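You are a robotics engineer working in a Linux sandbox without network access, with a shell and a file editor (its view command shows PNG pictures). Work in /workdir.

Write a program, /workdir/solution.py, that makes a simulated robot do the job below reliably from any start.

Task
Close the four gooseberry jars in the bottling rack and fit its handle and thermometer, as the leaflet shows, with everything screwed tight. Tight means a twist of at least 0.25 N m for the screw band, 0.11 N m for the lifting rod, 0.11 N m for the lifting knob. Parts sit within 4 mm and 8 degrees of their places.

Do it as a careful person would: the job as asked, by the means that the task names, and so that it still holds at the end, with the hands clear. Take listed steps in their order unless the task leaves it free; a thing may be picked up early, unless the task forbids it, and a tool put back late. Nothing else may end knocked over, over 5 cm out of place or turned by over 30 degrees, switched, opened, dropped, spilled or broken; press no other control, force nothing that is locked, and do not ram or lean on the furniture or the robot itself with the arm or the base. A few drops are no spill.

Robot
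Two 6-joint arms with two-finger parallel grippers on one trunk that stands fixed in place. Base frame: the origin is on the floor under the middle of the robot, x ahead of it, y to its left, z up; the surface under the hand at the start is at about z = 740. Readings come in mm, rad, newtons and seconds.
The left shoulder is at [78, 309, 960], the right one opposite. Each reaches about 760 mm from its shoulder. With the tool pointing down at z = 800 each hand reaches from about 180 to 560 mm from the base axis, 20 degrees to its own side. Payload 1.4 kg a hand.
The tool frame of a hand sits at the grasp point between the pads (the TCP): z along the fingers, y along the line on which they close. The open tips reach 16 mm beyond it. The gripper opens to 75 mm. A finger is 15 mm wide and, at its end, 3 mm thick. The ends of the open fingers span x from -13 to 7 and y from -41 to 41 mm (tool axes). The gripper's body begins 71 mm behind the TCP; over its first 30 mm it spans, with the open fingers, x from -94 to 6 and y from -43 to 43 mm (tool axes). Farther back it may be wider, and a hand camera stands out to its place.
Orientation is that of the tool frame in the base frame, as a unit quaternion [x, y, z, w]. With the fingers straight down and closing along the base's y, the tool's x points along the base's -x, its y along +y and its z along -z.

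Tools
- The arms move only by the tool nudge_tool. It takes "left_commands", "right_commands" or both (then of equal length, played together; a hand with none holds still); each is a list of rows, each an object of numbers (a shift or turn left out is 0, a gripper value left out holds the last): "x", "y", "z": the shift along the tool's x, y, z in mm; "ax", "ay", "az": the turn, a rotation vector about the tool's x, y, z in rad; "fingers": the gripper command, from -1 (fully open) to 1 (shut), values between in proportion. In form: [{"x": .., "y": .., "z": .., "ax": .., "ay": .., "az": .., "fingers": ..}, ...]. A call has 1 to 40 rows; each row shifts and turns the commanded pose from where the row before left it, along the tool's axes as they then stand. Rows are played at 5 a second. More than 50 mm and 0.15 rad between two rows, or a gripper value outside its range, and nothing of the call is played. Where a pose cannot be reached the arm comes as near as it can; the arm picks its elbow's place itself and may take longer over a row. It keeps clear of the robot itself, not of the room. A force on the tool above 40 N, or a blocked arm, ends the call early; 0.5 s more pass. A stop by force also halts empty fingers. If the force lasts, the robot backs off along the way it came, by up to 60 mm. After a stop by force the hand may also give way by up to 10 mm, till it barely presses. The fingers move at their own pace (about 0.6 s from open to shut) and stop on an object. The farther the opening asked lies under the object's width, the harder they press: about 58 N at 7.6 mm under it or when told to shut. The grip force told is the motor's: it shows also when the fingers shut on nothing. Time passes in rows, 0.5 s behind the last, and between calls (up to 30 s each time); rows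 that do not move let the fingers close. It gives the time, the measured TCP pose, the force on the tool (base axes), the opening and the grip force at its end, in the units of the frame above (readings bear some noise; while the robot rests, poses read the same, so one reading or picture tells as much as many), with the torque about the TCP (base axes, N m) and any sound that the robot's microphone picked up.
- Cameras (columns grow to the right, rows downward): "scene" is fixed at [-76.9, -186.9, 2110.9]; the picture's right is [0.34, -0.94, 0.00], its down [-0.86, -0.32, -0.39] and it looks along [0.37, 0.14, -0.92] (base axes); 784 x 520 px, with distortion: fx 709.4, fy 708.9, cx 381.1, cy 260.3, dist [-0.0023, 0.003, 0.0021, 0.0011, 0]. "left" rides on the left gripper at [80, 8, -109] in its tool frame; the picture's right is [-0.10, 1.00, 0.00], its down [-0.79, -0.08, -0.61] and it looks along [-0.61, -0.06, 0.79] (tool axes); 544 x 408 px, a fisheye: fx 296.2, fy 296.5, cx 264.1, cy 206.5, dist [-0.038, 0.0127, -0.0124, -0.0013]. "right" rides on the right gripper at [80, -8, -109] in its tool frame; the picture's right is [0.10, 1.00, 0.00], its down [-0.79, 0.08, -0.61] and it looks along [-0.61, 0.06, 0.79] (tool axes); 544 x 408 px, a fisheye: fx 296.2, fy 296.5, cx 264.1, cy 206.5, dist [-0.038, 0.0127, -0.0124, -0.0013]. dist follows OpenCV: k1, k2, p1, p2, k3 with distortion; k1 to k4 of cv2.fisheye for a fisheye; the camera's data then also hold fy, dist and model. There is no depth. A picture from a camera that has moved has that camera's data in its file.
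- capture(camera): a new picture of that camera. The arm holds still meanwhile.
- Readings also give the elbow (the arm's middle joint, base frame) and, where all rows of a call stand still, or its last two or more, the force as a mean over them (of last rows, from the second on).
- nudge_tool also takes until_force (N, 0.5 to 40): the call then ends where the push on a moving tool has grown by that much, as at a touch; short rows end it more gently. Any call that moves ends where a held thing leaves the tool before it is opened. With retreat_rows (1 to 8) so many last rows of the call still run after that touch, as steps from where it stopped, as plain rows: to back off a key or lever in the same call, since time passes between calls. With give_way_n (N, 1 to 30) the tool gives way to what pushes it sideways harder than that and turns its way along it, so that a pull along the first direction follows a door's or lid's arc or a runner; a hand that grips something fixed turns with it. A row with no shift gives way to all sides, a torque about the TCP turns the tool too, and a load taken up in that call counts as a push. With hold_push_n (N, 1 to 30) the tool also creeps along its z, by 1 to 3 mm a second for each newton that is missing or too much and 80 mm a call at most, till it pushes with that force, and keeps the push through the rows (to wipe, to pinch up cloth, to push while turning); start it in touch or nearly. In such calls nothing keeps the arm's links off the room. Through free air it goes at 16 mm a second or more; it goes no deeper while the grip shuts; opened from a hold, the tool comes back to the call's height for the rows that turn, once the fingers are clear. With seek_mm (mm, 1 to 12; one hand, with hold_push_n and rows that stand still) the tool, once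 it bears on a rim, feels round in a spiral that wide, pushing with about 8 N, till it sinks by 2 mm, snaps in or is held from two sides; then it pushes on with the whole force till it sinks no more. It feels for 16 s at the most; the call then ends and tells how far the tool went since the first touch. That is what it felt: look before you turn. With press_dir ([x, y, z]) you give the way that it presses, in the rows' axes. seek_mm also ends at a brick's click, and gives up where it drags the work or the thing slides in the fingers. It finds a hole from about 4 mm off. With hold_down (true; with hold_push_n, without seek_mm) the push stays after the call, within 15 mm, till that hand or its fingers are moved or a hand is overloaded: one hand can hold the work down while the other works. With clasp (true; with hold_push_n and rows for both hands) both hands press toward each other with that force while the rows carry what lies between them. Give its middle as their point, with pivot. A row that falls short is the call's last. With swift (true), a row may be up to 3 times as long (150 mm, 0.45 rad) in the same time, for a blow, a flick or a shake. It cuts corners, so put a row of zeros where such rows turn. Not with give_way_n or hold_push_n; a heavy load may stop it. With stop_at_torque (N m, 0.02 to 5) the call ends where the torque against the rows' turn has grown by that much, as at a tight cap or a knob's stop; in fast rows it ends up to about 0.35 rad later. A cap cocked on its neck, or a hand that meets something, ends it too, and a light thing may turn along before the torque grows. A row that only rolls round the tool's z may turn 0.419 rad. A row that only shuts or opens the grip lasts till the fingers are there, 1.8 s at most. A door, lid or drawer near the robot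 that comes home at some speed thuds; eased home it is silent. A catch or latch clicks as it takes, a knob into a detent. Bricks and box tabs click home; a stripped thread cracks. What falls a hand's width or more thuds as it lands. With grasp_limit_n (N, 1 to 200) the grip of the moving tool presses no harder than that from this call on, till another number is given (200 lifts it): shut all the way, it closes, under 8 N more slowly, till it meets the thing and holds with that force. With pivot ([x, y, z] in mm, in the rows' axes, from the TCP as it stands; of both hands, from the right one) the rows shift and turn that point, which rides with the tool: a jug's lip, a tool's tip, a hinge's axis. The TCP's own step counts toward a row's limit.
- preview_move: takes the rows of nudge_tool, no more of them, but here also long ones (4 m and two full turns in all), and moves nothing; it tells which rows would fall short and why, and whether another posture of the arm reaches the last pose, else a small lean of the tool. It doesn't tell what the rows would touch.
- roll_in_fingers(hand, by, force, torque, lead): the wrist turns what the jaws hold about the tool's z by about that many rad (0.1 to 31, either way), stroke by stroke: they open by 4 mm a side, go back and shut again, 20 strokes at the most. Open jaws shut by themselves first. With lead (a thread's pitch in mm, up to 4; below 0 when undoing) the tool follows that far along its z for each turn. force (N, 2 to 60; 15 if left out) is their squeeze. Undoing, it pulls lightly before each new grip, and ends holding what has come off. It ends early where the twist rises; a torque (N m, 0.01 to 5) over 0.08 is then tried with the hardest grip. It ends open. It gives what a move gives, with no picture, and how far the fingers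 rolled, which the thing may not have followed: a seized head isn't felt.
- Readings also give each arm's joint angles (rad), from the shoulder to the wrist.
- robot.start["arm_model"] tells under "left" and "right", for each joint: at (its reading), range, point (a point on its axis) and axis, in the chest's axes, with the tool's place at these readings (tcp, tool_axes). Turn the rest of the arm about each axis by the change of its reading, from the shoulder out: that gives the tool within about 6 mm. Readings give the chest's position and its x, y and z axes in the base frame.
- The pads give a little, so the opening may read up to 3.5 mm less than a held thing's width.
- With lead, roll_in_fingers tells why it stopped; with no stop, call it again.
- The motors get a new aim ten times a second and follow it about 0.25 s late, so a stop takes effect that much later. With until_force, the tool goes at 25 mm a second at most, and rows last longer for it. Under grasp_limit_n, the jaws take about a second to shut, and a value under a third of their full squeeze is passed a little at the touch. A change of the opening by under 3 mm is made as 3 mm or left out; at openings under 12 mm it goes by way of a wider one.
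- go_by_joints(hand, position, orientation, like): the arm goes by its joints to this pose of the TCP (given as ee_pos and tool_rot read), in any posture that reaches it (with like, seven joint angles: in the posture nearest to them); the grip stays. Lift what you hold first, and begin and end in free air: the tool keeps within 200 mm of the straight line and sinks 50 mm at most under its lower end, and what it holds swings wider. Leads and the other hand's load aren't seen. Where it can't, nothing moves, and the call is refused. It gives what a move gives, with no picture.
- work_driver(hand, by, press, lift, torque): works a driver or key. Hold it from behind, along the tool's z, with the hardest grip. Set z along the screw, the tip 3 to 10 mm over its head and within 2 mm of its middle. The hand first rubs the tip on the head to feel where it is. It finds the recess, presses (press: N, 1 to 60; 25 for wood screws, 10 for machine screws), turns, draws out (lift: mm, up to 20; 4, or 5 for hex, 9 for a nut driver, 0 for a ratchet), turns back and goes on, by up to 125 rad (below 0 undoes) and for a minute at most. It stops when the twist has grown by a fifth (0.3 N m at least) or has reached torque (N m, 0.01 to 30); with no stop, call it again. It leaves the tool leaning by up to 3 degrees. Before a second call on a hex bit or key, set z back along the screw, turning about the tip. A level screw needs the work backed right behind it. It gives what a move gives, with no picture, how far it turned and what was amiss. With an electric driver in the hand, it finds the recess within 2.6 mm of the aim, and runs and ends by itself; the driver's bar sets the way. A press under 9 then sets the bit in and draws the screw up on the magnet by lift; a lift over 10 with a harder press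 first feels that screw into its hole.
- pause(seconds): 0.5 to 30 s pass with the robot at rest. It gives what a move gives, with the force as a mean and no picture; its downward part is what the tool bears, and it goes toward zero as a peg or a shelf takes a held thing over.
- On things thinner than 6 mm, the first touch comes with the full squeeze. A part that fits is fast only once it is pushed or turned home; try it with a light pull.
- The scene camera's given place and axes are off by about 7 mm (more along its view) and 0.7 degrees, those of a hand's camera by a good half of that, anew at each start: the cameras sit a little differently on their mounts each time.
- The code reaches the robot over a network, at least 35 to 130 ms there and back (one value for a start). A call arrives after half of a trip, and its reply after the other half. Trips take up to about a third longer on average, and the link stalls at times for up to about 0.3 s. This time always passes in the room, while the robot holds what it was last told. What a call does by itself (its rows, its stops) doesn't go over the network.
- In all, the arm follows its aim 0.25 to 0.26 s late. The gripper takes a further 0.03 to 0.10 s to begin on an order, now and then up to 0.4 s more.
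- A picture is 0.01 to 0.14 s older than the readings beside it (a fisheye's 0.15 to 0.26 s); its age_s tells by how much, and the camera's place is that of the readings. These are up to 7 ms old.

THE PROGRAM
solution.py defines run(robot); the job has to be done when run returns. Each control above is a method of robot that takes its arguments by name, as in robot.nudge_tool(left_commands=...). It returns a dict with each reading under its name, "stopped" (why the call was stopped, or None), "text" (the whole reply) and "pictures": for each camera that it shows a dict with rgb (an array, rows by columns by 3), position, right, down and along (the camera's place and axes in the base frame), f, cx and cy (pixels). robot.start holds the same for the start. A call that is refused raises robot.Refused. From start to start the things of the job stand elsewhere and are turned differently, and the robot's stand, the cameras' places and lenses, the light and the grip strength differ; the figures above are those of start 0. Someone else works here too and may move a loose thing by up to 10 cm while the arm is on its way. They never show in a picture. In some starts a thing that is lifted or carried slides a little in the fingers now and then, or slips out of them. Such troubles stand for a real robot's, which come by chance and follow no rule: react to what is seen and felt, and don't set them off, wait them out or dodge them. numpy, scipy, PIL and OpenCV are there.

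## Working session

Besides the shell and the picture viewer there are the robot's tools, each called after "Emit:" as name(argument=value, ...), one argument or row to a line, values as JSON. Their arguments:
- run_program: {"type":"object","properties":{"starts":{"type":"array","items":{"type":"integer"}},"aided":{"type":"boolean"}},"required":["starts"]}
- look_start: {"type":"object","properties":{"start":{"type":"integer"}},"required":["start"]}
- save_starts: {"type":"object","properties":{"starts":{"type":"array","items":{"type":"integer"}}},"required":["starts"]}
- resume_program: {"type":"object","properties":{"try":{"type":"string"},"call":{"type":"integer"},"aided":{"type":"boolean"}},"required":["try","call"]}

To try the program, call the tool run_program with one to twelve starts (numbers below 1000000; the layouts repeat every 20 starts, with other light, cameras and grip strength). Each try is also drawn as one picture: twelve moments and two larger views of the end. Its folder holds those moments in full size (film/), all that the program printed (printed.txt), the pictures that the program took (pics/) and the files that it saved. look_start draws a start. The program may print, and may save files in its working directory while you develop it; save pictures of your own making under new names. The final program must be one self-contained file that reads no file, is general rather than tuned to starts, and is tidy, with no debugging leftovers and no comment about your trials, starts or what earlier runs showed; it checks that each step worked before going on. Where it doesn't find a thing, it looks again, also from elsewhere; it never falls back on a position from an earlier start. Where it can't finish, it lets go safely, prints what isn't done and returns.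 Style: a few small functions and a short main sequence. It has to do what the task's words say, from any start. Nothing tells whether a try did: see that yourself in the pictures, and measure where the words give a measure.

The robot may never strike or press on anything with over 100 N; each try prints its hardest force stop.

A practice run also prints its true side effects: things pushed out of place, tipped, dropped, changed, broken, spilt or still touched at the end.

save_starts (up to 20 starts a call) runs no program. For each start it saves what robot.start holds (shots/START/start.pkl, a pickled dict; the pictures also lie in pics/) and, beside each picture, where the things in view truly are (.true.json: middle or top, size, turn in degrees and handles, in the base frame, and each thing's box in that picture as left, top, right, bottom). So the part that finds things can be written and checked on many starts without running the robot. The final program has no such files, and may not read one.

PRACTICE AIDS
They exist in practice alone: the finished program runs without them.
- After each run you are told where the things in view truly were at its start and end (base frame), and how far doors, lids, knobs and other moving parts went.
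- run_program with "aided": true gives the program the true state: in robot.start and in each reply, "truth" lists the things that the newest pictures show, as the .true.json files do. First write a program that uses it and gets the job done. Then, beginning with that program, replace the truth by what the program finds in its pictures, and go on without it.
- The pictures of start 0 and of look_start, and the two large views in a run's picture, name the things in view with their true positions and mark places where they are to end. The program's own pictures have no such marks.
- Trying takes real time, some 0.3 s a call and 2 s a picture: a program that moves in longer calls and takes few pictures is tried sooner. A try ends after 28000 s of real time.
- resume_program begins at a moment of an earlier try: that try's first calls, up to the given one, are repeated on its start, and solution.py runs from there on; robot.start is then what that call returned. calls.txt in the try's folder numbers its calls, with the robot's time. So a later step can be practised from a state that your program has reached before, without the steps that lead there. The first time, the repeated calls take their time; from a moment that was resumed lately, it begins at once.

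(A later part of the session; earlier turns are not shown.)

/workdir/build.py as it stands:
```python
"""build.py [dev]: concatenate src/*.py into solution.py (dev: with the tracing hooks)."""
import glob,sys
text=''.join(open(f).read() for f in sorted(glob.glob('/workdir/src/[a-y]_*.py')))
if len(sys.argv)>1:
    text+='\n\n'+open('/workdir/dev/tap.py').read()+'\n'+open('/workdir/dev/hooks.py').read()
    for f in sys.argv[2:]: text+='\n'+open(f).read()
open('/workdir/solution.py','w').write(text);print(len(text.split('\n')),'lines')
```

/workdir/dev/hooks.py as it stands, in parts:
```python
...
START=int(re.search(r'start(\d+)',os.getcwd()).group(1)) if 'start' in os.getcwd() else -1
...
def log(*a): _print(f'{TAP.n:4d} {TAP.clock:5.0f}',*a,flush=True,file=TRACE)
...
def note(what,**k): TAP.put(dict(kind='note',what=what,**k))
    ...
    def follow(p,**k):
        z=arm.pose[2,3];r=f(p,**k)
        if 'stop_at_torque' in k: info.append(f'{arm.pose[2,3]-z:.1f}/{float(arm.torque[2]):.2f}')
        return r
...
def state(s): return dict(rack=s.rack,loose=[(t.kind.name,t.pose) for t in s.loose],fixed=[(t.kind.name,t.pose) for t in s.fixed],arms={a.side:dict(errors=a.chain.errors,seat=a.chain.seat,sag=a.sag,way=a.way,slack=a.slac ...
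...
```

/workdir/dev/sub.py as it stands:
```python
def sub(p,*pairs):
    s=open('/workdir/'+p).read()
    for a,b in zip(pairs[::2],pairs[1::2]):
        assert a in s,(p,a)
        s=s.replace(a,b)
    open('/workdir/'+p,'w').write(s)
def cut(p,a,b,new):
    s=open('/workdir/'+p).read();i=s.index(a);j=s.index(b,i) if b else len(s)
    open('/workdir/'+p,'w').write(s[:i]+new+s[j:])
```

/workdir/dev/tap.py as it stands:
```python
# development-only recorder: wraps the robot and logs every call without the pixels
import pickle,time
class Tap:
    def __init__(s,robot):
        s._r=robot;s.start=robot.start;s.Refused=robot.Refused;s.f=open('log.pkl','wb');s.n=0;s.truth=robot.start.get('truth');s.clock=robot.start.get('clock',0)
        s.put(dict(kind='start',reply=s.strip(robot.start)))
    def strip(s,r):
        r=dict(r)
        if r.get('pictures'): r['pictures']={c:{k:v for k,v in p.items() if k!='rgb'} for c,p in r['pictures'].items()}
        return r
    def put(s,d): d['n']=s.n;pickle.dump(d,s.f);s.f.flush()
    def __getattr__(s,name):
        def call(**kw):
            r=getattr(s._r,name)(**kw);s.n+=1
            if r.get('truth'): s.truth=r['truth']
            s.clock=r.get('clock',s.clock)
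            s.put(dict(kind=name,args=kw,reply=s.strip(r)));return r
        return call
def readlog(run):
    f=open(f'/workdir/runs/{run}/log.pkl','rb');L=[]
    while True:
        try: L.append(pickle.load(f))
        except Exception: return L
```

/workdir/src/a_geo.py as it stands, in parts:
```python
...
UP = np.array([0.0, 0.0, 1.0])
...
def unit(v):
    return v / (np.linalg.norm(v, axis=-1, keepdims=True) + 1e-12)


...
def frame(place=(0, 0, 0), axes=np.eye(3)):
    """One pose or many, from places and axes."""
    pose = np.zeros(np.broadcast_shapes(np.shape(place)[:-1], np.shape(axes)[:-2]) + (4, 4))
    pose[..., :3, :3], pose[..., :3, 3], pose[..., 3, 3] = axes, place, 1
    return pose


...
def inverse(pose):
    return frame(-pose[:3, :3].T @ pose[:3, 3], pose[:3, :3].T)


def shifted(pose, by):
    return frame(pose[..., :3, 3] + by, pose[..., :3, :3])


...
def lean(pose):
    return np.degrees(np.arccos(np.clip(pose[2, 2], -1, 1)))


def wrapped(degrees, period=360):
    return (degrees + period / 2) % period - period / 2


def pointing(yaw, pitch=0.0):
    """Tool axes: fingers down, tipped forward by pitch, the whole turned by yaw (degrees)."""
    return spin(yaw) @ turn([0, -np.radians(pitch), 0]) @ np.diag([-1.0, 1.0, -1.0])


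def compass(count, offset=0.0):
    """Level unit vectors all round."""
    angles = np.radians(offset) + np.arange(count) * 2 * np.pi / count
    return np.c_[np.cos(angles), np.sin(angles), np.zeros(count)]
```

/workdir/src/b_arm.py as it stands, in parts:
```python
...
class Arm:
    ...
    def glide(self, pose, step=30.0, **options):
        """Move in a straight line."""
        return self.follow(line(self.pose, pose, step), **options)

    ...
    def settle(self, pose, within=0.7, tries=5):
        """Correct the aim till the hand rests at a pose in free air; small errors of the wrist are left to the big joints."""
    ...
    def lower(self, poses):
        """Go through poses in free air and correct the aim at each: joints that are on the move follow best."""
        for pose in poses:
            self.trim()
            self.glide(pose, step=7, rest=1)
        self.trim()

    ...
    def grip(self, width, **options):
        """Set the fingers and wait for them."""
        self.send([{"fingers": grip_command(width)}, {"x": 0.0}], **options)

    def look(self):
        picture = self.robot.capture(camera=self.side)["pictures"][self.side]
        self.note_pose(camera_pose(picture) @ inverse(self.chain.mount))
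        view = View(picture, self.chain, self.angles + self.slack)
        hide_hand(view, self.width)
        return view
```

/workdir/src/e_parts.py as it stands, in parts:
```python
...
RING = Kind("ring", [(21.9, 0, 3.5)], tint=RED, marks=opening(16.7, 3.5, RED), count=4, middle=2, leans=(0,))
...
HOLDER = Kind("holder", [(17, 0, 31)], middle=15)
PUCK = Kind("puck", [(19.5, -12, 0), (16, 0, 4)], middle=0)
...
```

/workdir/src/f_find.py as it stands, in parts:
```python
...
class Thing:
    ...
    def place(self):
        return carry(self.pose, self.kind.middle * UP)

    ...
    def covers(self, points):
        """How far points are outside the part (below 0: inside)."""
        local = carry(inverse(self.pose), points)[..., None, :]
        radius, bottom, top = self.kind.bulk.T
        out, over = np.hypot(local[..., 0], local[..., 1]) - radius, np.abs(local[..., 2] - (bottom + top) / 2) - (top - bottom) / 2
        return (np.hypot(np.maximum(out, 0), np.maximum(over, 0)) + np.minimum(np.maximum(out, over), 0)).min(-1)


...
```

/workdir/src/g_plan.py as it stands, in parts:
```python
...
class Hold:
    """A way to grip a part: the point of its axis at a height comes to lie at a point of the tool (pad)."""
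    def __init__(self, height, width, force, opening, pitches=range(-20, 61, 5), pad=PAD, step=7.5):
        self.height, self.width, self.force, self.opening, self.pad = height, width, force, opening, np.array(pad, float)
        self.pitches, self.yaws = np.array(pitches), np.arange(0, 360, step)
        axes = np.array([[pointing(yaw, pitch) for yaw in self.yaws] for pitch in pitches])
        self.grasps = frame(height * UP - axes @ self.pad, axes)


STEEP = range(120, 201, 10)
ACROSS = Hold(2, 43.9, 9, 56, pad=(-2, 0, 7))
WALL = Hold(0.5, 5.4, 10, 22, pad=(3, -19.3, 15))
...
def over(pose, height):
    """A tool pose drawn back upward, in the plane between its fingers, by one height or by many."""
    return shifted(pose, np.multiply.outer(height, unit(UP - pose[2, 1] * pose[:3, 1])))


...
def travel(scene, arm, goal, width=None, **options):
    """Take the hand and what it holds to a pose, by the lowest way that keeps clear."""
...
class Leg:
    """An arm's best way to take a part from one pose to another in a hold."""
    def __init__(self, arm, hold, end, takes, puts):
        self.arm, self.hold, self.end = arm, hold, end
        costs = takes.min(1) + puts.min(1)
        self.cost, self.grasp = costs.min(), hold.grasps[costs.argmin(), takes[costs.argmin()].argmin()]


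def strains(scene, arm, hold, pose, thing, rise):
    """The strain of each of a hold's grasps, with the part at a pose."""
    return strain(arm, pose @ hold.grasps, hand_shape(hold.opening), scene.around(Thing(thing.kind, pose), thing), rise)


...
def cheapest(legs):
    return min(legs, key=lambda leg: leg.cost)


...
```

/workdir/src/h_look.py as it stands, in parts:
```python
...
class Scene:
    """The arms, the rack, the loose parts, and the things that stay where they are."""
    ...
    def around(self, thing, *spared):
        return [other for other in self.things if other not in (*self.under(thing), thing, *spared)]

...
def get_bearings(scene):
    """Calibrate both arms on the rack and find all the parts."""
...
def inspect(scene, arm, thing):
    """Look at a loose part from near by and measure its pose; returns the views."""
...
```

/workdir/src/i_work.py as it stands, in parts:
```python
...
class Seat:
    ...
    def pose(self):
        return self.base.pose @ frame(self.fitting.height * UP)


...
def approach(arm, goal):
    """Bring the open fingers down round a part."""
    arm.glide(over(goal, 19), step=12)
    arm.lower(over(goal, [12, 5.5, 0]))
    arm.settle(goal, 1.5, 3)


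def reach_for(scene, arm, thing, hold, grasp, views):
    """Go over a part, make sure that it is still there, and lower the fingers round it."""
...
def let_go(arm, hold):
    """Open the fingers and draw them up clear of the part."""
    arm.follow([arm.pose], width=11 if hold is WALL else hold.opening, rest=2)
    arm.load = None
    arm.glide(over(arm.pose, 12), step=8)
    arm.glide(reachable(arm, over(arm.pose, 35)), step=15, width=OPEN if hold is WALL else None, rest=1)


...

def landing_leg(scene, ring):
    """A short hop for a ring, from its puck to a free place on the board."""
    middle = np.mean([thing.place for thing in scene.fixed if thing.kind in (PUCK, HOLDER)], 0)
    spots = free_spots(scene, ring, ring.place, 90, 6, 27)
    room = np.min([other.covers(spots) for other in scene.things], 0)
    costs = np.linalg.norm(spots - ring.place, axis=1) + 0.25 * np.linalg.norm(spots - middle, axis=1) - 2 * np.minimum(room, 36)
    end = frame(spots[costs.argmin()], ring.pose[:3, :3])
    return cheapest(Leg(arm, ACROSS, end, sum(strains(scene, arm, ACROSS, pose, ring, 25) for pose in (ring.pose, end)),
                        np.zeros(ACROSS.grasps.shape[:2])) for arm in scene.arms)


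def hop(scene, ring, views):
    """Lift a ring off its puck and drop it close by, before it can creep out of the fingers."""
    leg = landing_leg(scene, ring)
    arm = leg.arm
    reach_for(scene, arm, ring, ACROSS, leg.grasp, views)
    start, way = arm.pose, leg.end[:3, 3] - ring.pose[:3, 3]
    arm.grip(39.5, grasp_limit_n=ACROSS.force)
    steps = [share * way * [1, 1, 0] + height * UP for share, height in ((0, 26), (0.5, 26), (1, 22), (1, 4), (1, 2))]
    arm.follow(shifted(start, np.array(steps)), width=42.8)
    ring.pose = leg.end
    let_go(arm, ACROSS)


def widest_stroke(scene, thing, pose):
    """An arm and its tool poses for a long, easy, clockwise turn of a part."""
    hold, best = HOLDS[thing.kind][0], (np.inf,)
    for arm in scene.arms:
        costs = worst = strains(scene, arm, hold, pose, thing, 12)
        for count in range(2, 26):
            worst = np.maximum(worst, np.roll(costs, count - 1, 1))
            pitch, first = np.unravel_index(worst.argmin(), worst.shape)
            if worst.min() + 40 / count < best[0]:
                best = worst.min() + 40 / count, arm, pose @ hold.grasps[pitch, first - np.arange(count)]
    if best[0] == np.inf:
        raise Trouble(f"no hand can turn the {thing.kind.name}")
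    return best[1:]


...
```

View /workdir/start0/pics/000_scene.png

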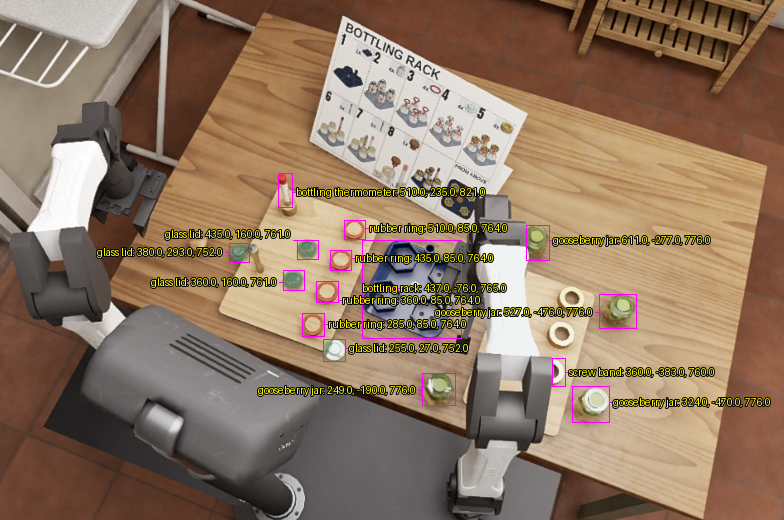

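```bash
cd /workdir; cat > /tmp/a.py <<'EOF'
from sub import *
cut('src/i_work.py','def landing_leg','def widest_stroke','''def landing_leg(scene, ring):
    """A short way for a ring, along the flats of the fingers, from its puck to a free place on the board."""
    start, legs = frame(ring.pose[:3, 3]), []
    middle = np.mean([thing.place for thing in scene.fixed if thing.kind in (PUCK, HOLDER)], 0)
    takes = {arm: strains(scene, arm, ACROSS, start, ring, 25) for arm in scene.arms}
    for way in compass(24):
        end = shifted(start, 52 * way)
        room = min(other.covers(end[:3, 3] - 6 * UP) for other in scene.around(ring))
        cost = np.linalg.norm(end[:3, 3] - middle) / 30 + max(30 - room, 0) / 2 + np.where(np.abs(ACROSS.grasps[..., :3, 1] @ way) < 0.05, 0, np.inf)
        legs += [Leg(arm, ACROSS, end, takes[arm] + cost + strains(scene, arm, ACROSS, shifted(end, 6 * UP), ring, 25), 0 * takes[arm])
                 for arm in scene.arms if room > 18 and takes[arm].min() < np.inf]
    return cheapest(legs)


def hop(scene, ring, views):
    """Lift a ring just over the boss of its puck and slide it off: in free air it would creep out of the fingers."""
    leg = landing_leg(scene, ring)
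    arm, way = leg.arm, leg.end[:3, 3] - ring.pose[:3, 3]
    reach_for(scene, arm, ring, ACROSS, leg.grasp, views)
    start = arm.pose
    arm.grip(41, grasp_limit_n=200)
    arm.follow(shifted(start, np.array([share * way + height * UP for share, height in ((0, 9), (0.5, 8), (1, 5))])))
    ring.pose = shifted(leg.end, -12 * UP)
    let_go(arm, ACROSS)


''')
sub('src/g_plan.py','ACROSS = Hold(2, 43.9, 9, 56, pad=(-2, 0, 7))','ACROSS = Hold(2, 43.9, 9, 53, range(-10, 41, 5), pad=(-1, 0, 7.5))')
EOF
dev/py /tmp/a.py
cat > /tmp/ringexp.py <<'EOF'
def run(robot):
    global TAP
    TAP=Tap(robot);s=Scene(TAP);get_bearings(s);note('state',part='x',**state(s))
    rings=sorted([t for t in s.loose if t.kind is RING],key=lambda t:abs(t.place[0]-430))
    width,lim,depth,steps=PARAMS[START]
    ACROSS.__init__(2,43.9,9,53,range(-10, 41, 5),pad=(-1,0,depth))
    for ring in rings:
      for attempt in range(2):
        leg=landing_leg(s,ring);arm=leg.arm
        V=inspect(s,arm,ring);home=ring.pose.copy();leg=landing_leg(s,ring);arm=leg.arm
        grasp=inverse(ring.pose)@frame(ring.pose[:3,3])@leg.grasp
        reach_for(s,arm,ring,ACROSS,grasp,V);arm.settle(frame(ring.pose[:3,3])@leg.grasp,.8,3)
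        start,way=arm.pose,(leg.end[:3,3]-home[:3,3])*[1,1,0]
        arm.grip(width,grasp_limit_n=lim);w=arm.width;g=arm.squeeze;d0=arm.pose[2,3]-763.8
        P=shifted(start,np.array([min(a,np.linalg.norm(way))*unit(way)+h*UP for a,h in steps]))
        ok=arm.follow(P)
        st=arm.reply['stopped'];w2=arm.width;g2=arm.squeeze;end=arm.pose[:3,3]-start[:3,3];arm.look()
        def tr(): return min([t for t in TAP.truth if 'ring' in t['name'] and not any(o is not ring and np.hypot(*(np.array(t['centre'][:2])-o.place[:2]))<12 for o in rings)] or [dict(centre=[0,0,0],tilt=0)],key=lambda t:np.hypot(*(np.array(t['centre'][:2])-leg.end[:2,3])))
        t=tr();log(f'HOP {arm.side[0]} pitch {180-lean(leg.grasp):.0f} d {d0:.1f} w {w} g {g} -> {w2} g {g2} {st and st[8:17]} way {way[:2]} hand {end} ring {np.array(t["centre"])-home[:3,3]} tilt {t["tilt"]}')
        if not ok:
            arm.glide(P[-1],step=15);arm.look();t=tr();log(f'   ON w {arm.width} g {arm.squeeze} hand {arm.pose[:3,3]-start[:3,3]} ring {np.array(t["centre"])-home[:3,3]} tilt {t["tilt"]}')
        let_go(arm,ACROSS);arm.look();t=tr()
        log(f'  END ring {np.array(t["centre"])-home[:3,3]} tilt {t["tilt"]}')
        if np.linalg.norm(np.array(t['centre'])-home[:3,3])>5: ring.pose=frame(t['centre']);break
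EOF
cat > /tmp/cfg.py <<'EOF'
PARAMS={24:(41,200,7.5,[(0,9),(26,8),(99,5)]),29:(41,200,7.5,[(3,10),(45,8),(99,3)]),38:(41,200,7.5,[(0,9),(12,7),(24,5),(36,4),(99,2)]),33:(40.5,200,6,[(4,12),(50,9),(99,3)])}
EOF
python build.py dev /tmp/ringexp.py /tmp/cfg.py
```

```text
1805 lines
```

Emit:
run_program(
  starts=[24,29,33,38],
  aided=true,
)

```text
start 24: the program crashed; ended at 227 s after 112 calls; force stops 0; side effects: none; picture: runs/044_start24/film.png
truly, at the start (base frame, mm): bottling rack middle [410.0, 50.0, 765.0], turned -90.0 degrees; gooseberry jar middle [439.0, -321.0, 776.0], turned -50.0 degrees; rubber ring middle [285.0, 235.0, 764.0], turned -90.0 degrees; glass lid middle [255.0, 94.0, 751.0], turned 39.0 degrees; gooseberry jar middle [616.0, -123.0, 776.0], turned -180.0 degrees; rubber ring middle [360.0, 235.0, 764.0], turned -90.0 degrees; glass lid middle [360.0, 310.0, 761.0], turned -90.0 degrees; gooseberry jar middle [316.0, -339.0, 776.0], turned -113.0 degrees; rubber ring middle [435.0, 235.0, 764.0], turned -90.0 degrees; glass lid middle [435.0, 310.0, 761.0], turned -90.0 degrees; gooseberry jar middle [552.0, 40.0, 776.0], turned -106.0 degrees; rubber ring middle [510.0, 235.0, 764.0], turned -90.0 degrees; glass lid middle [546.0, 456.0, 751.0], turned 119.0 degrees; bottling thermometer middle [510.0, 385.0, 821.0], turned -90.0 degrees; screw band middle [263.0, -27.0, 750.0], turned -57.0 degrees; screw band middle [355.0, -251.0, 760.0], turned -83.0 degrees
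truly, at the end (base frame, mm): bottling rack middle [410.0, 50.0, 765.0], turned -90.0 degrees; gooseberry jar middle [439.0, -321.0, 776.0], turned -50.0 degrees; rubber ring middle [285.0, 235.0, 764.0], turned -90.0 degrees; gooseberry jar middle [616.0, -123.0, 776.0], turned -180.0 degrees; rubber ring middle [360.0, 243.0, 763.0], turned -60.0 degrees; glass lid middle [360.0, 310.0, 761.0], turned -90.0 degrees; gooseberry jar middle [316.0, -339.0, 776.0], turned -113.0 degrees; rubber ring middle [468.0, 261.0, 752.0], turned -90.0 degrees; glass lid middle [435.0, 310.0, 761.0], turned -90.0 degrees; gooseberry jar middle [552.0, 40.0, 776.0], turned -106.0 degrees; rubber ring middle [510.0, 235.0, 764.0], turned -90.0 degrees; glass lid middle [546.0, 456.0, 751.0], turned 119.0 degrees; bottling thermometer middle [510.0, 385.0, 821.0], turned -90.0 degrees; screw band middle [263.0, -27.0, 750.0], turned -57.0 degrees; screw band middle [355.0, -251.0, 760.0], turned -83.0 degrees; screw band middle [434.0, -241.0, 760.0], turned -83.0 degrees
solution.py:1470: RuntimeWarning: invalid value encountered in multiply
  legs += [Leg(arm, ACROSS, end, takes[arm] + cost + strains(scene, arm, ACROSS, shifted(end, 6 * UP), ring, 25), 0 * takes[arm])
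Traceback (most recent call last):
  File "solution.py", line 1790, in run
    reach_for(s,arm,ring,ACROSS,grasp,V);arm.settle(frame(ring.pose[:3,3])@leg.grasp,.8,3)
    ~~~~~~~~~^^^^^^^^^^^^^^^^^^^^^^^^^^^
  File "solution.py", line 1670, in <lambda>
    name=f.__name__.rstrip('_');orig=globals()[name];globals()[name]=lambda *a,**k:f(orig,*a,**k)
                                                                                   ~^^^^^^^^^^^^^
  File "solution.py", line 1707, in reach_for_
    o(s,arm,t,hold,grasp,V);log('  at',arm.side[0],f'pitch {180-lean(grasp):.0f}',dg(t.pose@grasp,arm.pose),'F',arm.force)
    ~^^^^^^^^^^^^^^^^^^^^^^
  File "solution.py", line 1373, in reach_for
    raise Missing(f"the {thing.kind.name} has been moved")
<run_path>.Missing: the ring has been moved

start 29: the program crashed; ended at 210 s after 103 calls; force stops 0; side effects: br ring2 is still touched; picture: runs/044_start29/film.png
truly, at the start (base frame, mm): bottling rack middle [440.0, 59.0, 765.0], turned -103.0 degrees; gooseberry jar middle [494.0, -106.0, 786.0], turned 134.0 degrees; rubber ring middle [335.0, 235.0, 764.0], turned -90.0 degrees; glass lid middle [313.0, 443.0, 755.0], turned -100.0 degrees; gooseberry jar middle [605.0, -59.0, 776.0], turned -102.0 degrees; rubber ring middle [410.0, 235.0, 764.0], turned -90.0 degrees; glass lid middle [410.0, 310.0, 761.0], turned -90.0 degrees; gooseberry jar middle [624.0, -149.0, 782.0], turned -136.0 degrees; rubber ring middle [485.0, 235.0, 764.0], turned -90.0 degrees; glass lid middle [485.0, 310.0, 761.0], turned -90.0 degrees; gooseberry jar middle [499.0, -314.0, 780.0], turned 121.0 degrees; rubber ring middle [560.0, 235.0, 764.0], turned -90.0 degrees; glass lid middle [544.0, 481.0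, 751.0], turned 104.0 degrees; bottling thermometer middle [560.0, 385.0, 821.0], turned -90.0 degrees; screw band middle [315.0, -247.0, 760.0], turned 148.0 degrees; screw band middle [410.0, -233.0, 760.0], turned -90.0 degrees
truly, at the end (base frame, mm): bottling rack middle [440.0, 59.0, 765.0], turned -103.0 degrees; gooseberry jar middle [494.0, -106.0, 786.0], turned 134.0 degrees; rubber ring middle [336.0, 235.0, 764.0], turned -90.0 degrees; glass lid middle [312.0, 443.0, 755.0], turned -103.0 degrees; gooseberry jar middle [605.0, -59.0, 776.0], turned -102.0 degrees; rubber ring middle [443.0, 257.0, 758.0], turned -78.0 degrees; glass lid middle [411.0, 311.0, 761.0], turned -90.0 degrees; gooseberry jar middle [624.0, -149.0, 782.0], turned -136.0 degrees; rubber ring middle [486.0, 235.0, 764.0], turned -93.0 degrees; glass lid middle [486.0, 311.0, 761.0], turned -90.0 degrees; gooseberry jar middle [499.0, -314.0, 780.0], turned 121.0 degrees; rubber ring middle [561.0, 236.0, 764.0], turned -90.0 degrees; glass lid middle [544.0, 481.0, 751.0], turned 104.0 degrees; bottling thermometer middle [561.0, 386.0, 821.0], turned -90.0 degrees; screw band middle [315.0, -247.0, 760.0], turned 148.0 degrees; screw band middle [410.0, -233.0, 760.0], turned -90.0 degrees
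solution.py:1470: RuntimeWarning: invalid value encountered in multiply
  legs += [Leg(arm, ACROSS, end, takes[arm] + cost + strains(scene, arm, ACROSS, shifted(end, 6 * UP), ring, 25), 0 * takes[arm])
Traceback (most recent call last):
  File "solution.py", line 1794, in run
    ok=arm.follow(P)
  File "solution.py", line 284, in follow
    return self.follow_angles(self.postures(poses), **options)
                              ~~~~~~~~~~~~~^^^^^^^
  File "solution.py", line 280, in postures
    raise Trouble(f"the {self.side} hand cannot reach {np.round(poses[-1][:3, 3])}")
<run_path>.Trouble: the left hand cannot reach [528. 265. 775.]

start 33: the program crashed; ended at 212 s after 102 calls; force stops 0; side effects: br ring2 is still touched; picture: runs/044_start33/film.png
truly, at the start (base frame, mm): bottling rack middle [458.0, -62.0, 765.0], turned -90.0 degrees; gooseberry jar middle [375.0, -257.0, 786.0], turned -99.0 degrees; rubber ring middle [335.0, 135.0, 764.0], turned -90.0 degrees; glass lid middle [281.0, 301.0, 752.0], turned -100.0 degrees; gooseberry jar middle [584.0, -226.0, 786.0], turned -9.0 degrees; rubber ring middle [410.0, 135.0, 764.0], turned -90.0 degrees; glass lid middle [410.0, 210.0, 761.0], turned -90.0 degrees; gooseberry jar middle [604.0, -128.0, 776.0], turned 164.0 degrees; rubber ring middle [485.0, 135.0, 764.0], turned -90.0 degrees; glass lid middle [485.0, 210.0, 761.0], turned -90.0 degrees; gooseberry jar middle [299.0, -162.0, 776.0], turned 87.0 degrees; rubber ring middle [560.0, 135.0, 764.0], turned -90.0 degrees; glass lid middle [500.0, 377.0, 751.0], turned -165.0 degrees; bottling thermometer middle [560.0, 285.0, 821.0], turned -90.0 degrees; screw band middle [386.0, -421.0, 750.0], turned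 176.0 degrees; screw band middle [410.0, -333.0, 760.0], turned -90.0 degrees
truly, at the end (base frame, mm): bottling rack middle [458.0, -62.0, 765.0], turned -90.0 degrees; gooseberry jar middle [375.0, -257.0, 786.0], turned -99.0 degrees; rubber ring middle [335.0, 136.0, 764.0], turned -90.0 degrees; gooseberry jar middle [584.0, -226.0, 786.0], turned -9.0 degrees; rubber ring middle [447.0, 157.0, 752.0], turned -103.0 degrees; glass lid middle [410.0, 211.0, 761.0], turned -90.0 degrees; gooseberry jar middle [604.0, -128.0, 776.0], turned 164.0 degrees; rubber ring middle [485.0, 137.0, 766.0], turned -90.0 degrees; glass lid middle [485.0, 211.0, 761.0], turned -90.0 degrees; gooseberry jar middle [299.0, -162.0, 776.0], turned 87.0 degrees; rubber ring middle [560.0, 136.0, 764.0], turned -90.0 degrees; glass lid middle [500.0, 377.0, 751.0], turned -165.0 degrees; bottling thermometer middle [560.0, 286.0, 821.0], turned -90.0 degrees; screw band middle [386.0, -421.0, 750.0], turned 176.0 degrees; screw band middle [410.0, -333.0, 760.0], turned -90.0 degrees; screw band middle [490.0, -333.0, 760.0], turned -90.0 degrees
solution.py:1470: RuntimeWarning: invalid value encountered in multiply
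  legs += [Leg(arm, ACROSS, end, takes[arm] + cost + strains(scene, arm, ACROSS, shifted(end, 6 * UP), ring, 25), 0 * takes[arm])
Traceback (most recent call last):
  File "solution.py", line 1794, in run
    ok=arm.follow(P)
  File "solution.py", line 284, in follow
    return self.follow_angles(self.postures(poses), **options)
                              ~~~~~~~~~~~~~^^^^^^^
  File "solution.py", line 280, in postures
    raise Trouble(f"the {self.side} hand cannot reach {np.round(poses[-1][:3, 3])}")
<run_path>.Trouble: the left hand cannot reach [526. 168. 771.]

start 38: the program crashed; ended at 211 s after 95 calls; force stops 0; side effects: none; picture: runs/044_start38/film.png
truly, at the start (base frame, mm): bottling rack middle [467.0, -28.0, 765.0], turned -88.0 degrees; gooseberry jar middle [308.0, -170.0, 781.0], turned 126.0 degrees; rubber ring middle [335.0, 135.0, 764.0], turned -90.0 degrees; glass lid middle [329.0, 376.0, 751.0], turned 54.0 degrees; gooseberry jar middle [449.0, -213.0, 786.0], turned 1.0 degrees; rubber ring middle [410.0, 135.0, 764.0], turned -90.0 degrees; glass lid middle [410.0, 210.0, 761.0], turned -90.0 degrees; gooseberry jar middle [621.0, -414.0, 776.0], turned 101.0 degrees; rubber ring middle [485.0, 135.0, 764.0], turned -90.0 degrees; glass lid middle [485.0, 210.0, 761.0], turned -90.0 degrees; gooseberry jar middle [627.0, -257.0, 782.0], turned 138.0 degrees; rubber ring middle [560.0, 135.0, 764.0], turned -90.0 degrees; glass lid middle [604.0, 34.0, 751.0], turned -110.0 degrees; bottling thermometer middle [560.0, 285.0, 821.0], turned -90.0 degrees; screw band middle [299.0, -315.0, 760.0], turned -4.0 degrees; screw band middle [410.0, -342.0, 760.0], turned -89.0 degrees
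truly, at the end (base frame, mm): bottling rack middle [467.0, -28.0, 765.0], turned -88.0 degrees; gooseberry jar middle [308.0, -170.0, 781.0], turned 126.0 degrees; rubber ring middle [353.0, 147.0, 764.0], turned -86.0 degrees; glass lid middle [329.0, 376.0, 751.0], turned 54.0 degrees; gooseberry jar middle [449.0, -213.0, 786.0], turned 1.0 degrees; rubber ring middle [436.0, 156.0, 763.0], turned -98.0 degrees; glass lid middle [423.0, 227.0, 761.0], turned -86.0 degrees; gooseberry jar middle [621.0, -414.0, 776.0], turned 101.0 degrees; rubber ring middle [503.0, 158.0, 764.0], turned -86.0 degrees; glass lid middle [497.0, 233.0, 761.0], turned -86.0 degrees; gooseberry jar middle [627.0, -257.0, 782.0], turned 138.0 degrees; rubber ring middle [578.0, 163.0, 764.0], turned -86.0 degrees; glass lid middle [604.0, 34.0, 751.0], turned -110.0 degrees; bottling thermometer middle [567.0, 312.0, 821.0], turned -87.0 degrees; screw band middle [299.0, -315.0, 760.0], turned -4.0 degrees; screw band middle [410.0, -342.0, 760.0], turned -89.0 degrees
solution.py:1470: RuntimeWarning: invalid value encountered in multiply
  legs += [Leg(arm, ACROSS, end, takes[arm] + cost + strains(scene, arm, ACROSS, shifted(end, 6 * UP), ring, 25), 0 * takes[arm])
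Traceback (most recent call last):
  File "solution.py", line 1790, in run
    reach_for(s,arm,ring,ACROSS,grasp,V);arm.settle(frame(ring.pose[:3,3])@leg.grasp,.8,3)
    ~~~~~~~~~^^^^^^^^^^^^^^^^^^^^^^^^^^^
  File "solution.py", line 1670, in <lambda>
    name=f.__name__.rstrip('_');orig=globals()[name];globals()[name]=lambda *a,**k:f(orig,*a,**k)
                                                                                   ~^^^^^^^^^^^^^
  File "solution.py", line 1707, in reach_for_
    o(s,arm,t,hold,grasp,V);log('  at',arm.side[0],f'pitch {180-lean(grasp):.0f}',dg(t.pose@grasp,arm.pose),'F',arm.force)
    ~^^^^^^^^^^^^^^^^^^^^^^
  File "solution.py", line 1375, in reach_for
    approach(arm, over(goal, 3) if hold is WALL else goal)
    ~~~~~~~~^^^^^^^^^^^^^^^^^^^^^^^^^^^^^^^^^^^^^^^^^^^^^^
  File "solution.py", line 1363, in approach
    arm.glide(over(goal, 19), step=12)
    ~~~~~~~~~^^^^^^^^^^^^^^^^^^^^^^^^^
  File "solution.py", line 288, in glide
    return self.follow(line(self.pose, pose, step), **options)
           ~~~~~~~~~~~^^^^^^^^^^^^^^^^^^^^^^^^^^^^^^^^^^^^^^^^
  File "solution.py", line 284, in follow
    return self.follow_angles(self.postures(poses), **options)
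                              ~~~~~~~~~~~~~^^^^^^^
  File "solution.py", line 280, in postures
    raise Trouble(f"the {self.side} hand cannot reach {np.round(poses[-1][:3, 3])}")
<run_path>.Trouble: the left hand cannot reach [498. 152. 786.]
```

```bash
cd /workdir; grep -h -A2 HOP runs/044_*/trace.txt | grep -v inspect | cut -c1-230; sed -i 's/ring, 25), 0 \* takes\[arm\])/ring, 25), np.zeros(takes[arm].shape))/' src/i_work.py; python build.py dev /tmp/ringexp.py /tmp/cfg.py
```

```text
  80   186 HOP l pitch 10 d 5.7 w 43.5 g 17.8 -> 40.6 g 0.0 in row 3  way [45. 26.] hand [38.7 20.7  4.1] ring [34.4 32.4 -1.9] tilt 17
  82   186    ON w 40.6 g 0.2 hand [44.3 25.1  4.9] ring [34.4 35.4 -2.9] tilt 15
  86   190   END ring [34.4 35.4 -2.9] tilt 15
--
 100   210 HOP l pitch 10 d 6.7 w 43.5 g 17.7 -> 40.6 g 0.0 in row 3  way [45. 26.] hand [38.7 20.6  4.7] ring [ 3.5 16.8  1.8] tilt 33
 102   211    ON w 40.6 g 0.1 hand [46.  23.7  4.8] ring [ 2.5 16.8  1.8] tilt 32
 106   214   END ring [ 2.5 16.8  1.8] tilt 32
--
  83   186 HOP l pitch 10 d 7.4 w 43.6 g 20.0 -> 39.6 g 0.5 in row 3  way [45. 26.] hand [40.  20.3  8.9] ring [34.6 16.7  3.3] tilt 9
  85   187    ON w 39.6 g 0.3 hand [42.3 22.3  4.2] ring [35.6 18.7 -3.7] tilt 17
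  89   190   END ring [34.6 18.7 -3.7] tilt 17
--
  80   186 HOP l pitch 10 d 5.9 w 43.5 g 23.3 -> 39.4 g 0.1 in row 3  way [45. 26.] hand [46.4 24.3  5.6] ring [ 39.7  14.8 -10.7] tilt 0
  82   187    ON w 39.4 g 0.1 hand [45.9 25.1  4.2] ring [ 39.7  14.8 -10.7] tilt 0
  86   190   END ring [ 39.7  14.8 -10.7] tilt 0
--
  83   192 HOP l pitch 10 d 8.4 w 43.6 g 22.0 -> 42.8 g 18.6 in row 3  way [36.8 36.8] hand [2.4 2.5 5.1] ring [ 1.5 -0.9  4.4] tilt 6
  84   195    ! left stopped in row 4 (left hand): the held thing left the tool; the commanded pose is now the measured one [] [] [437.4 158.1 778.5]
  85   195    ON w 41.8 g 5.7 hand [28.9 21.6  4.8] ring [27.5 20.1  0.4] tilt 33
1805 lines
```

Emit:
run_program(
  starts=[24,29,33,38],
  aided=true,
)

```text
start 24: the program ran to its end; ended at 278 s after 159 calls; force stops 0; side effects: none; picture: runs/045_start24/film.png
truly, at the start (base frame, mm): bottling rack middle [410.0, 50.0, 765.0], turned -90.0 degrees; gooseberry jar middle [439.0, -321.0, 776.0], turned -50.0 degrees; rubber ring middle [285.0, 235.0, 764.0], turned -90.0 degrees; glass lid middle [255.0, 94.0, 751.0], turned 39.0 degrees; gooseberry jar middle [616.0, -123.0, 776.0], turned -180.0 degrees; rubber ring middle [360.0, 235.0, 764.0], turned -90.0 degrees; glass lid middle [360.0, 310.0, 761.0], turned -90.0 degrees; gooseberry jar middle [316.0, -339.0, 776.0], turned -113.0 degrees; rubber ring middle [435.0, 235.0, 764.0], turned -90.0 degrees; glass lid middle [435.0, 310.0, 761.0], turned -90.0 degrees; gooseberry jar middle [552.0, 40.0, 776.0], turned -106.0 degrees; rubber ring middle [510.0, 235.0, 764.0], turned -90.0 degrees; glass lid middle [546.0, 456.0, 751.0], turned 119.0 degrees; bottling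 thermometer middle [510.0, 385.0, 821.0], turned -90.0 degrees; screw band middle [263.0, -27.0, 750.0], turned -57.0 degrees; screw band middle [355.0, -251.0, 760.0], turned -83.0 degrees
truly, at the end (base frame, mm): bottling rack middle [410.0, 50.0, 765.0], turned -90.0 degrees; gooseberry jar middle [439.0, -321.0, 776.0], turned -50.0 degrees; rubber ring middle [301.0, 273.0, 752.0], turned -92.0 degrees; glass lid middle [255.0, 94.0, 751.0], turned 39.0 degrees; gooseberry jar middle [616.0, -123.0, 776.0], turned -180.0 degrees; rubber ring middle [378.0, 197.0, 752.0], turned -89.0 degrees; glass lid middle [360.0, 310.0, 761.0], turned -90.0 degrees; gooseberry jar middle [316.0, -339.0, 776.0], turned -113.0 degrees; rubber ring middle [456.0, 196.0, 752.0], turned -91.0 degrees; glass lid middle [435.0, 310.0, 761.0], turned -90.0 degrees; gooseberry jar middle [552.0, 40.0, 776.0], turned -106.0 degrees; rubber ring middle [490.0, 267.0, 758.0], turned -89.0 degrees; glass lid middle [546.0, 456.0, 751.0], turned 119.0 degrees; bottling thermometer middle [510.0, 385.0, 821.0], turned -90.0 degrees; screw band middle [263.0, -27.0, 750.0], turned -57.0 degrees; screw band middle [355.0, -251.0, 760.0], turned -83.0 degrees

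start 29: the program crashed; ended at 224 s after 117 calls; force stops 0; side effects: none; picture: runs/045_start29/film.png
truly, at the start (base frame, mm): bottling rack middle [440.0, 59.0, 765.0], turned -103.0 degrees; gooseberry jar middle [494.0, -106.0, 786.0], turned 134.0 degrees; rubber ring middle [335.0, 235.0, 764.0], turned -90.0 degrees; glass lid middle [313.0, 443.0, 755.0], turned -100.0 degrees; gooseberry jar middle [605.0, -59.0, 776.0], turned -102.0 degrees; rubber ring middle [410.0, 235.0, 764.0], turned -90.0 degrees; glass lid middle [410.0, 310.0, 761.0], turned -90.0 degrees; gooseberry jar middle [624.0, -149.0, 782.0], turned -136.0 degrees; rubber ring middle [485.0, 235.0, 764.0], turned -90.0 degrees; glass lid middle [485.0, 310.0, 761.0], turned -90.0 degrees; gooseberry jar middle [499.0, -314.0, 780.0], turned 121.0 degrees; rubber ring middle [560.0, 235.0, 764.0], turned -90.0 degrees; glass lid middle [544.0, 481.0, 751.0], turned 104.0 degrees; bottling thermometer middle [560.0, 385.0, 821.0], turned -90.0 degrees; screw band middle [315.0, -247.0, 760.0], turned 148.0 degrees; screw band middle [410.0, -233.0, 760.0], turned -90.0 degrees
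truly, at the end (base frame, mm): bottling rack middle [440.0, 59.0, 765.0], turned -103.0 degrees; gooseberry jar middle [494.0, -106.0, 786.0], turned 134.0 degrees; rubber ring middle [319.0, 258.0, 764.0], turned -93.0 degrees; glass lid middle [308.0, 466.0, 755.0], turned -109.0 degrees; gooseberry jar middle [605.0, -59.0, 776.0], turned -102.0 degrees; rubber ring middle [415.0, 210.0, 752.0], turned -98.0 degrees; glass lid middle [398.0, 329.0, 761.0], turned -93.0 degrees; gooseberry jar middle [624.0, -149.0, 782.0], turned -136.0 degrees; rubber ring middle [454.0, 267.0, 762.0], turned -95.0 degrees; glass lid middle [473.0, 325.0, 761.0], turned -93.0 degrees; gooseberry jar middle [499.0, -314.0, 780.0], turned 121.0 degrees; rubber ring middle [544.0, 246.0, 764.0], turned -93.0 degrees; screw band middle [315.0, -247.0, 760.0], turned 148.0 degrees; screw band middle [410.0, -233.0, 760.0], turned -90.0 degrees; screw band middle [490.0, -233.0, 760.0], turned -90.0 degrees; screw band middle [570.0, -233.0, 760.0], turned -90.0 degrees
Traceback (most recent call last):
  File "solution.py", line 1788, in run
    V=inspect(s,arm,ring);home=ring.pose.copy();leg=landing_leg(s,ring);arm=leg.arm
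  File "solution.py", line 1670, in <lambda>
    name=f.__name__.rstrip('_');orig=globals()[name];globals()[name]=lambda *a,**k:f(orig,*a,**k)
                                                                                   ~^^^^^^^^^^^^^
  File "solution.py", line 1697, in inspect_
    try: V=o(s,arm,t)
           ~^^^^^^^^^
  File "solution.py", line 1281, in inspect
    raise Missing(f"the {thing.kind.name} is not where it was")
<run_path>.Missing: the ring is not where it was

start 33: the program ran to its end; ended at 289 s after 158 calls; force stops 0; side effects: none; picture: runs/045_start33/film.png
truly, at the start (base frame, mm): bottling rack middle [458.0, -62.0, 765.0], turned -90.0 degrees; gooseberry jar middle [375.0, -257.0, 786.0], turned -99.0 degrees; rubber ring middle [335.0, 135.0, 764.0], turned -90.0 degrees; glass lid middle [281.0, 301.0, 752.0], turned -100.0 degrees; gooseberry jar middle [584.0, -226.0, 786.0], turned -9.0 degrees; rubber ring middle [410.0, 135.0, 764.0], turned -90.0 degrees; glass lid middle [410.0, 210.0, 761.0], turned -90.0 degrees; gooseberry jar middle [604.0, -128.0, 776.0], turned 164.0 degrees; rubber ring middle [485.0, 135.0, 764.0], turned -90.0 degrees; glass lid middle [485.0, 210.0, 761.0], turned -90.0 degrees; gooseberry jar middle [299.0, -162.0, 776.0], turned 87.0 degrees; rubber ring middle [560.0, 135.0, 764.0], turned -90.0 degrees; glass lid middle [500.0, 377.0, 751.0], turned -165.0 degrees; bottling thermometer middle [560.0, 285.0, 821.0], turned -90.0 degrees; screw band middle [386.0, -421.0, 750.0], turned 176.0 degrees; screw band middle [410.0, -333.0, 760.0], turned -90.0 degrees
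truly, at the end (base frame, mm): bottling rack middle [458.0, -62.0, 765.0], turned -90.0 degrees; gooseberry jar middle [375.0, -257.0, 786.0], turned -99.0 degrees; rubber ring middle [312.0, 141.0, 762.0], turned -95.0 degrees; glass lid middle [281.0, 301.0, 752.0], turned -99.0 degrees; gooseberry jar middle [584.0, -226.0, 786.0], turned -9.0 degrees; rubber ring middle [416.0, 130.0, 763.0], turned -72.0 degrees; glass lid middle [409.0, 210.0, 761.0], turned -90.0 degrees; gooseberry jar middle [604.0, -128.0, 776.0], turned 164.0 degrees; rubber ring middle [451.0, 169.0, 752.0], turned -89.0 degrees; glass lid middle [484.0, 210.0, 761.0], turned -90.0 degrees; gooseberry jar middle [299.0, -162.0, 776.0], turned 87.0 degrees; rubber ring middle [554.0, 161.0, 762.0], turned -39.0 degrees; bottling thermometer middle [559.0, 285.0, 821.0], turned -90.0 degrees; screw band middle [386.0, -421.0, 750.0], turned 176.0 degrees; screw band middle [410.0, -333.0, 760.0], turned -90.0 degrees; screw band middle [490.0, -333.0, 760.0], turned -90.0 degrees

start 38: the program ran to its end; ended at 301 s after 156 calls; force stops 0; side effects: none; picture: runs/045_start38/film.png
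truly, at the start (base frame, mm): bottling rack middle [467.0, -28.0, 765.0], turned -88.0 degrees; gooseberry jar middle [308.0, -170.0, 781.0], turned 126.0 degrees; rubber ring middle [335.0, 135.0, 764.0], turned -90.0 degrees; glass lid middle [329.0, 376.0, 751.0], turned 54.0 degrees; gooseberry jar middle [449.0, -213.0, 786.0], turned 1.0 degrees; rubber ring middle [410.0, 135.0, 764.0], turned -90.0 degrees; glass lid middle [410.0, 210.0, 761.0], turned -90.0 degrees; gooseberry jar middle [621.0, -414.0, 776.0], turned 101.0 degrees; rubber ring middle [485.0, 135.0, 764.0], turned -90.0 degrees; glass lid middle [485.0, 210.0, 761.0], turned -90.0 degrees; gooseberry jar middle [627.0, -257.0, 782.0], turned 138.0 degrees; rubber ring middle [560.0, 135.0, 764.0], turned -90.0 degrees; glass lid middle [604.0, 34.0, 751.0], turned -110.0 degrees; bottling thermometer middle [560.0, 285.0, 821.0], turned -90.0 degrees; screw band middle [299.0, -315.0, 760.0], turned -4.0 degrees; screw band middle [410.0, -342.0, 760.0], turned -89.0 degrees
truly, at the end (base frame, mm): bottling rack middle [467.0, -28.0, 765.0], turned -88.0 degrees; gooseberry jar middle [308.0, -170.0, 781.0], turned 126.0 degrees; rubber ring middle [356.0, 119.0, 752.0], turned -88.0 degrees; glass lid middle [329.0, 376.0, 751.0], turned 54.0 degrees; gooseberry jar middle [449.0, -213.0, 786.0], turned 1.0 degrees; rubber ring middle [433.0, 69.0, 747.0], turned 15.0 degrees; glass lid middle [394.0, 229.0, 761.0], turned -87.0 degrees; gooseberry jar middle [621.0, -414.0, 776.0], turned 101.0 degrees; rubber ring middle [450.0, 182.0, 761.0], turned -89.0 degrees; glass lid middle [469.0, 233.0, 761.0], turned -87.0 degrees; gooseberry jar middle [627.0, -257.0, 782.0],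 turned 138.0 degrees; rubber ring middle [548.0, 163.0, 764.0], turned -91.0 degrees; glass lid middle [604.0, 34.0, 751.0], turned -110.0 degrees; bottling thermometer middle [540.0, 312.0, 821.0], turned -87.0 degrees; screw band middle [299.0, -315.0, 760.0], turned -4.0 degrees; screw band middle [410.0, -342.0, 760.0], turned -89.0 degrees
```

```bash
cd /workdir; for f in runs/045_*/trace.txt; do echo $f; grep -h -E "HOP|ON w|END" $f | cut -c11-230; done
```

```text
runs/045_start24/trace.txt
 HOP l pitch 0 d 4.9 w 43.5 g 17.5 -> 40.6 g 0.1 in row 3  way [ 26. -45.] hand [ 22.8 -38.9   6. ] ring [ 22.9 -27.8  -7.4] tilt 0
    ON w 40.6 g 0.0 hand [ 25.3 -45.7   4.2] ring [ 22.9 -27.8  -7.4] tilt 0
   END ring [ 22.9 -27.8  -7.4] tilt 0
 HOP l pitch 0 d 5.6 w 43.5 g 17.9 -> 40.7 g 1.1 in row 3  way [ 26. -45.] hand [ 18.3 -34.4   6. ] ring [ 19.7 -24.9   5. ] tilt 7
    ON w 40.6 g 0.1 hand [ 26.4 -45.9   7. ] ring [ 19.7 -28.9  -8. ] tilt 0
   END ring [ 19.7 -28.9  -8. ] tilt 0
 HOP l pitch 5 d 5.2 w 43.5 g 17.4 -> 40.6 g 0.1 in row 3  way [-26.  45.] hand [-19.8  33.8   7.8] ring [-19.3  43.6   7.6] tilt 9
    ON w 40.6 g 0.1 hand [-28.   44.3   5.1] ring [-20.3  43.6   0.6] tilt 17
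   END ring [-20.3  43.6   0.6] tilt 17
 HOP l pitch 0 d 6.1 w 43.6 g 17.7 -> 40.7 g 0.6 in row 3  way [26. 45.] hand [16.  26.1  6.3] ring [15.6 35.6  6.3] tilt 6
    ON w 40.6 g 0.1 hand [25.6 46.3  5. ] ring [17.6 46.6 -8.7] tilt 0
   END ring [17.6 46.6 -8.7] tilt 0
runs/045_start29/trace.txt
 HOP l pitch 0 d 7.8 w 43.6 g 19.9 -> 39.6 g 0.2 in row 3  way [ 26. -45.] hand [ 23.9 -42.8   5.7] ring [ 25.7 -47.3 -11.1] tilt 0
    ON w 39.6 g 0.1 hand [ 24.2 -44.6   2.8] ring [ 25.7 -47.3 -11.1] tilt 0
   END ring [ 25.7 -47.3 -11.1] tilt 0
 HOP l pitch 0 d 8.4 w 42.6 g 10.4 -> 41.0 g 1.3 in row 3  way [-36.8  36.8] hand [-30.4  32.2   3.8] ring [-26.2  23.9   4.2] tilt 14
    ON w 41.0 g 0.8 hand [-35.5  36.    4.2] ring [-29.2  27.9   2.2] tilt 22
   END ring [-29.2  27.9   0.2] tilt 29
runs/045_start33/trace.txt
 HOP l pitch 0 d 6.5 w 43.5 g 22.2 -> 39.7 g 0.0 in row 3  way [ 26. -45.] hand [ 26.9 -44.    7.9] ring [ 12.  -12.9   0.2] tilt 32
    ON w 39.7 g 0.1 hand [ 24.8 -44.2   3. ] ring [ 12.  -12.9   0.2] tilt 32
   END ring [ 12.  -12.9   0.2] tilt 32
 HOP l pitch 10 d 5.4 w 42.6 g 16.8 -> 39.7 g 0.2 in row 3  way [-36.8  36.8] hand [-36.6  35.9   1.1] ring [-31.5  28.   -2.9] tilt 6
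    ON w 39.7 g 0.0 hand [-37.1  36.7   1.3] ring [-31.5  28.   -9.9] tilt 0
   END ring [-31.5  28.   -9.9] tilt 0
 HOP r pitch 20 d 11.2 w 43.5 g 22.1 -> 39.7 g 0.1 in row 3  way [26. 45.] hand [23.9 42.6  7. ] ring [-19.1  -1.7  -6.1] tilt 151
    ON w 39.7 g 0.1 hand [29.  46.4  8.5] ring [-18.1  -1.7  -6.1] tilt 151
   END ring [-18.1  -1.7  -6.1] tilt 151
 HOP l pitch 10 d 5.2 w 43.5 g 23.0 -> 39.7 g 0.1 in row 3  way [-26.  45.] hand [-23.5  42.6   7.1] ring [-2.1 19.7  1.5] tilt 152
    ON w 39.7 g 0.0 hand [-32.2  47.6  -2. ] ring [-2.1 18.7  1.5] tilt 153
   END ring [-2.1 18.7  1.5] tilt 153
runs/045_start38/trace.txt
 HOP l pitch 0 d 7.2 w 43.4 g 21.4 -> 39.6 g 0.1 in row 3  way [ 26. -45.] hand [ 10.6 -18.4   5.7] ring [ 23.6 -66.8 -15.4] tilt 15
    ON w 39.6 g 0.0 hand [ 23.9 -43.5  -1.1] ring [ 23.6 -66.8 -15.4] tilt 15
   END ring [ 23.6 -66.8 -15.4] tilt 15
 HOP l pitch 0 d 9.5 w 42.6 g 10.7 -> 42.2 g 9.4 in row 3  way [-36.8  36.8] hand [-7.8  9.8  6.7] ring [-6.3  4.5  5.4] tilt 11
    ON w 40.6 g 0.1 hand [-30.4  32.2   4.9] ring [-21.3  22.5  -0.6] tilt 25
   END ring [-21.3  22.5  -0.6] tilt 25
 HOP l pitch 0 d 8.3 w 42.6 g 11.5 -> 42.2 g 9.7 in row 3  way [ 36.8 -36.8] hand [  7.6 -10.8   6.4] ring [  9.6 -10.9   0.5] tilt 15
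    ON w 40.7 g 0.5 hand [ 34.6 -36.3   1.3] ring [ 34.6 -33.9  -9.5] tilt 15
   END ring [ 33.6 -32.9 -14.5] tilt 0
 HOP l pitch 15 d 4.9 w 43.4 g 22.2 -> 43.4 g 22.0 None way [-26.  45.] hand [-13.4  30.4   1.6] ring [-10.7  25.9   5.8] tilt 4
   END ring [-10.7  25.9   3.8] tilt 0
```

```bash
cd /workdir; cat > /tmp/ringexp.py <<'EOF'
def run(robot):
    global TAP
    TAP=Tap(robot);s=Scene(TAP);get_bearings(s);note('state',part='x',**state(s))
    rings=sorted([t for t in s.loose if t.kind is RING],key=lambda t:abs(t.place[0]-400))
    rng=np.random.default_rng(START);arm=s.arms[0];n=0
    for ring in rings:
      try:
        V=inspect(s,arm,ring);home=ring.pose[:3,3].copy();home[2]=762
        pitch=0 if home[0]<450 else 10 if home[0]<500 else 25
        G=lambda yaw:frame(home+2*UP-pointing(yaw,pitch)@[-1,0,5.],pointing(yaw,pitch))
        travel(s,arm,over(G(-15),35),width=53,rest=1)
        def tr(): return min([t for t in TAP.truth if 'ring' in t['name']],key=lambda t:np.hypot(*(np.array(t['centre'][:2])-home[:2])))
        arm.look();t0=tr()
        for trial in range(16):
            yaw=-15 if trial%4 else -30;yaw+=t0['yaw']+90;g=G(yaw)
            if trial==0: approach(arm,g)
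            else: arm.lower(over(g,[6,0]))
            arm.settle(g,.9,3);start=arm.pose
            cmd=rng.choice([39,40,41,41.5,42,42.5,43])
            arm.grip(cmd,grasp_limit_n=200);w=arm.width;q=arm.squeeze;d0=arm.pose[2,3]-763.8
            arm.follow(shifted(start,np.array([(17+.02*k)*UP for k in range(12)])))
            st=arm.reply['stopped'];w2=arm.width;g2=arm.squeeze;end=arm.pose[:3,3]-start[:3,3];arm.look();t=tr()
            log(f'HOLD yaw {yaw} cmd {cmd} d {d0:.1f} w {w} g {q} -> {w2} g {g2} {st and st[11:17]} hand {end[2]:.1f} ring {np.array(t["centre"])-t0["centre"]} tilt {t["tilt"]} y {t["yaw"]}')
            if t['centre'][2]>t0['centre'][2]+2: arm.glide(over(g,3),step=8)
            arm.grip(53);arm.glide(over(g,14));arm.look();t=tr()
            if np.linalg.norm(np.array(t['centre'])-t0['centre'])>2.5 or t['tilt']>3: log('OFF',np.array(t["centre"])-t0["centre"],t['tilt']);break
            t0=dict(t0,yaw=wrapped(t['yaw']+90,30)-90)
        arm.glide(over(arm.pose,30))
      except Trouble as e: log('T',e)
EOF
python build.py dev /tmp/ringexp.py
```

```text
1808 lines
```

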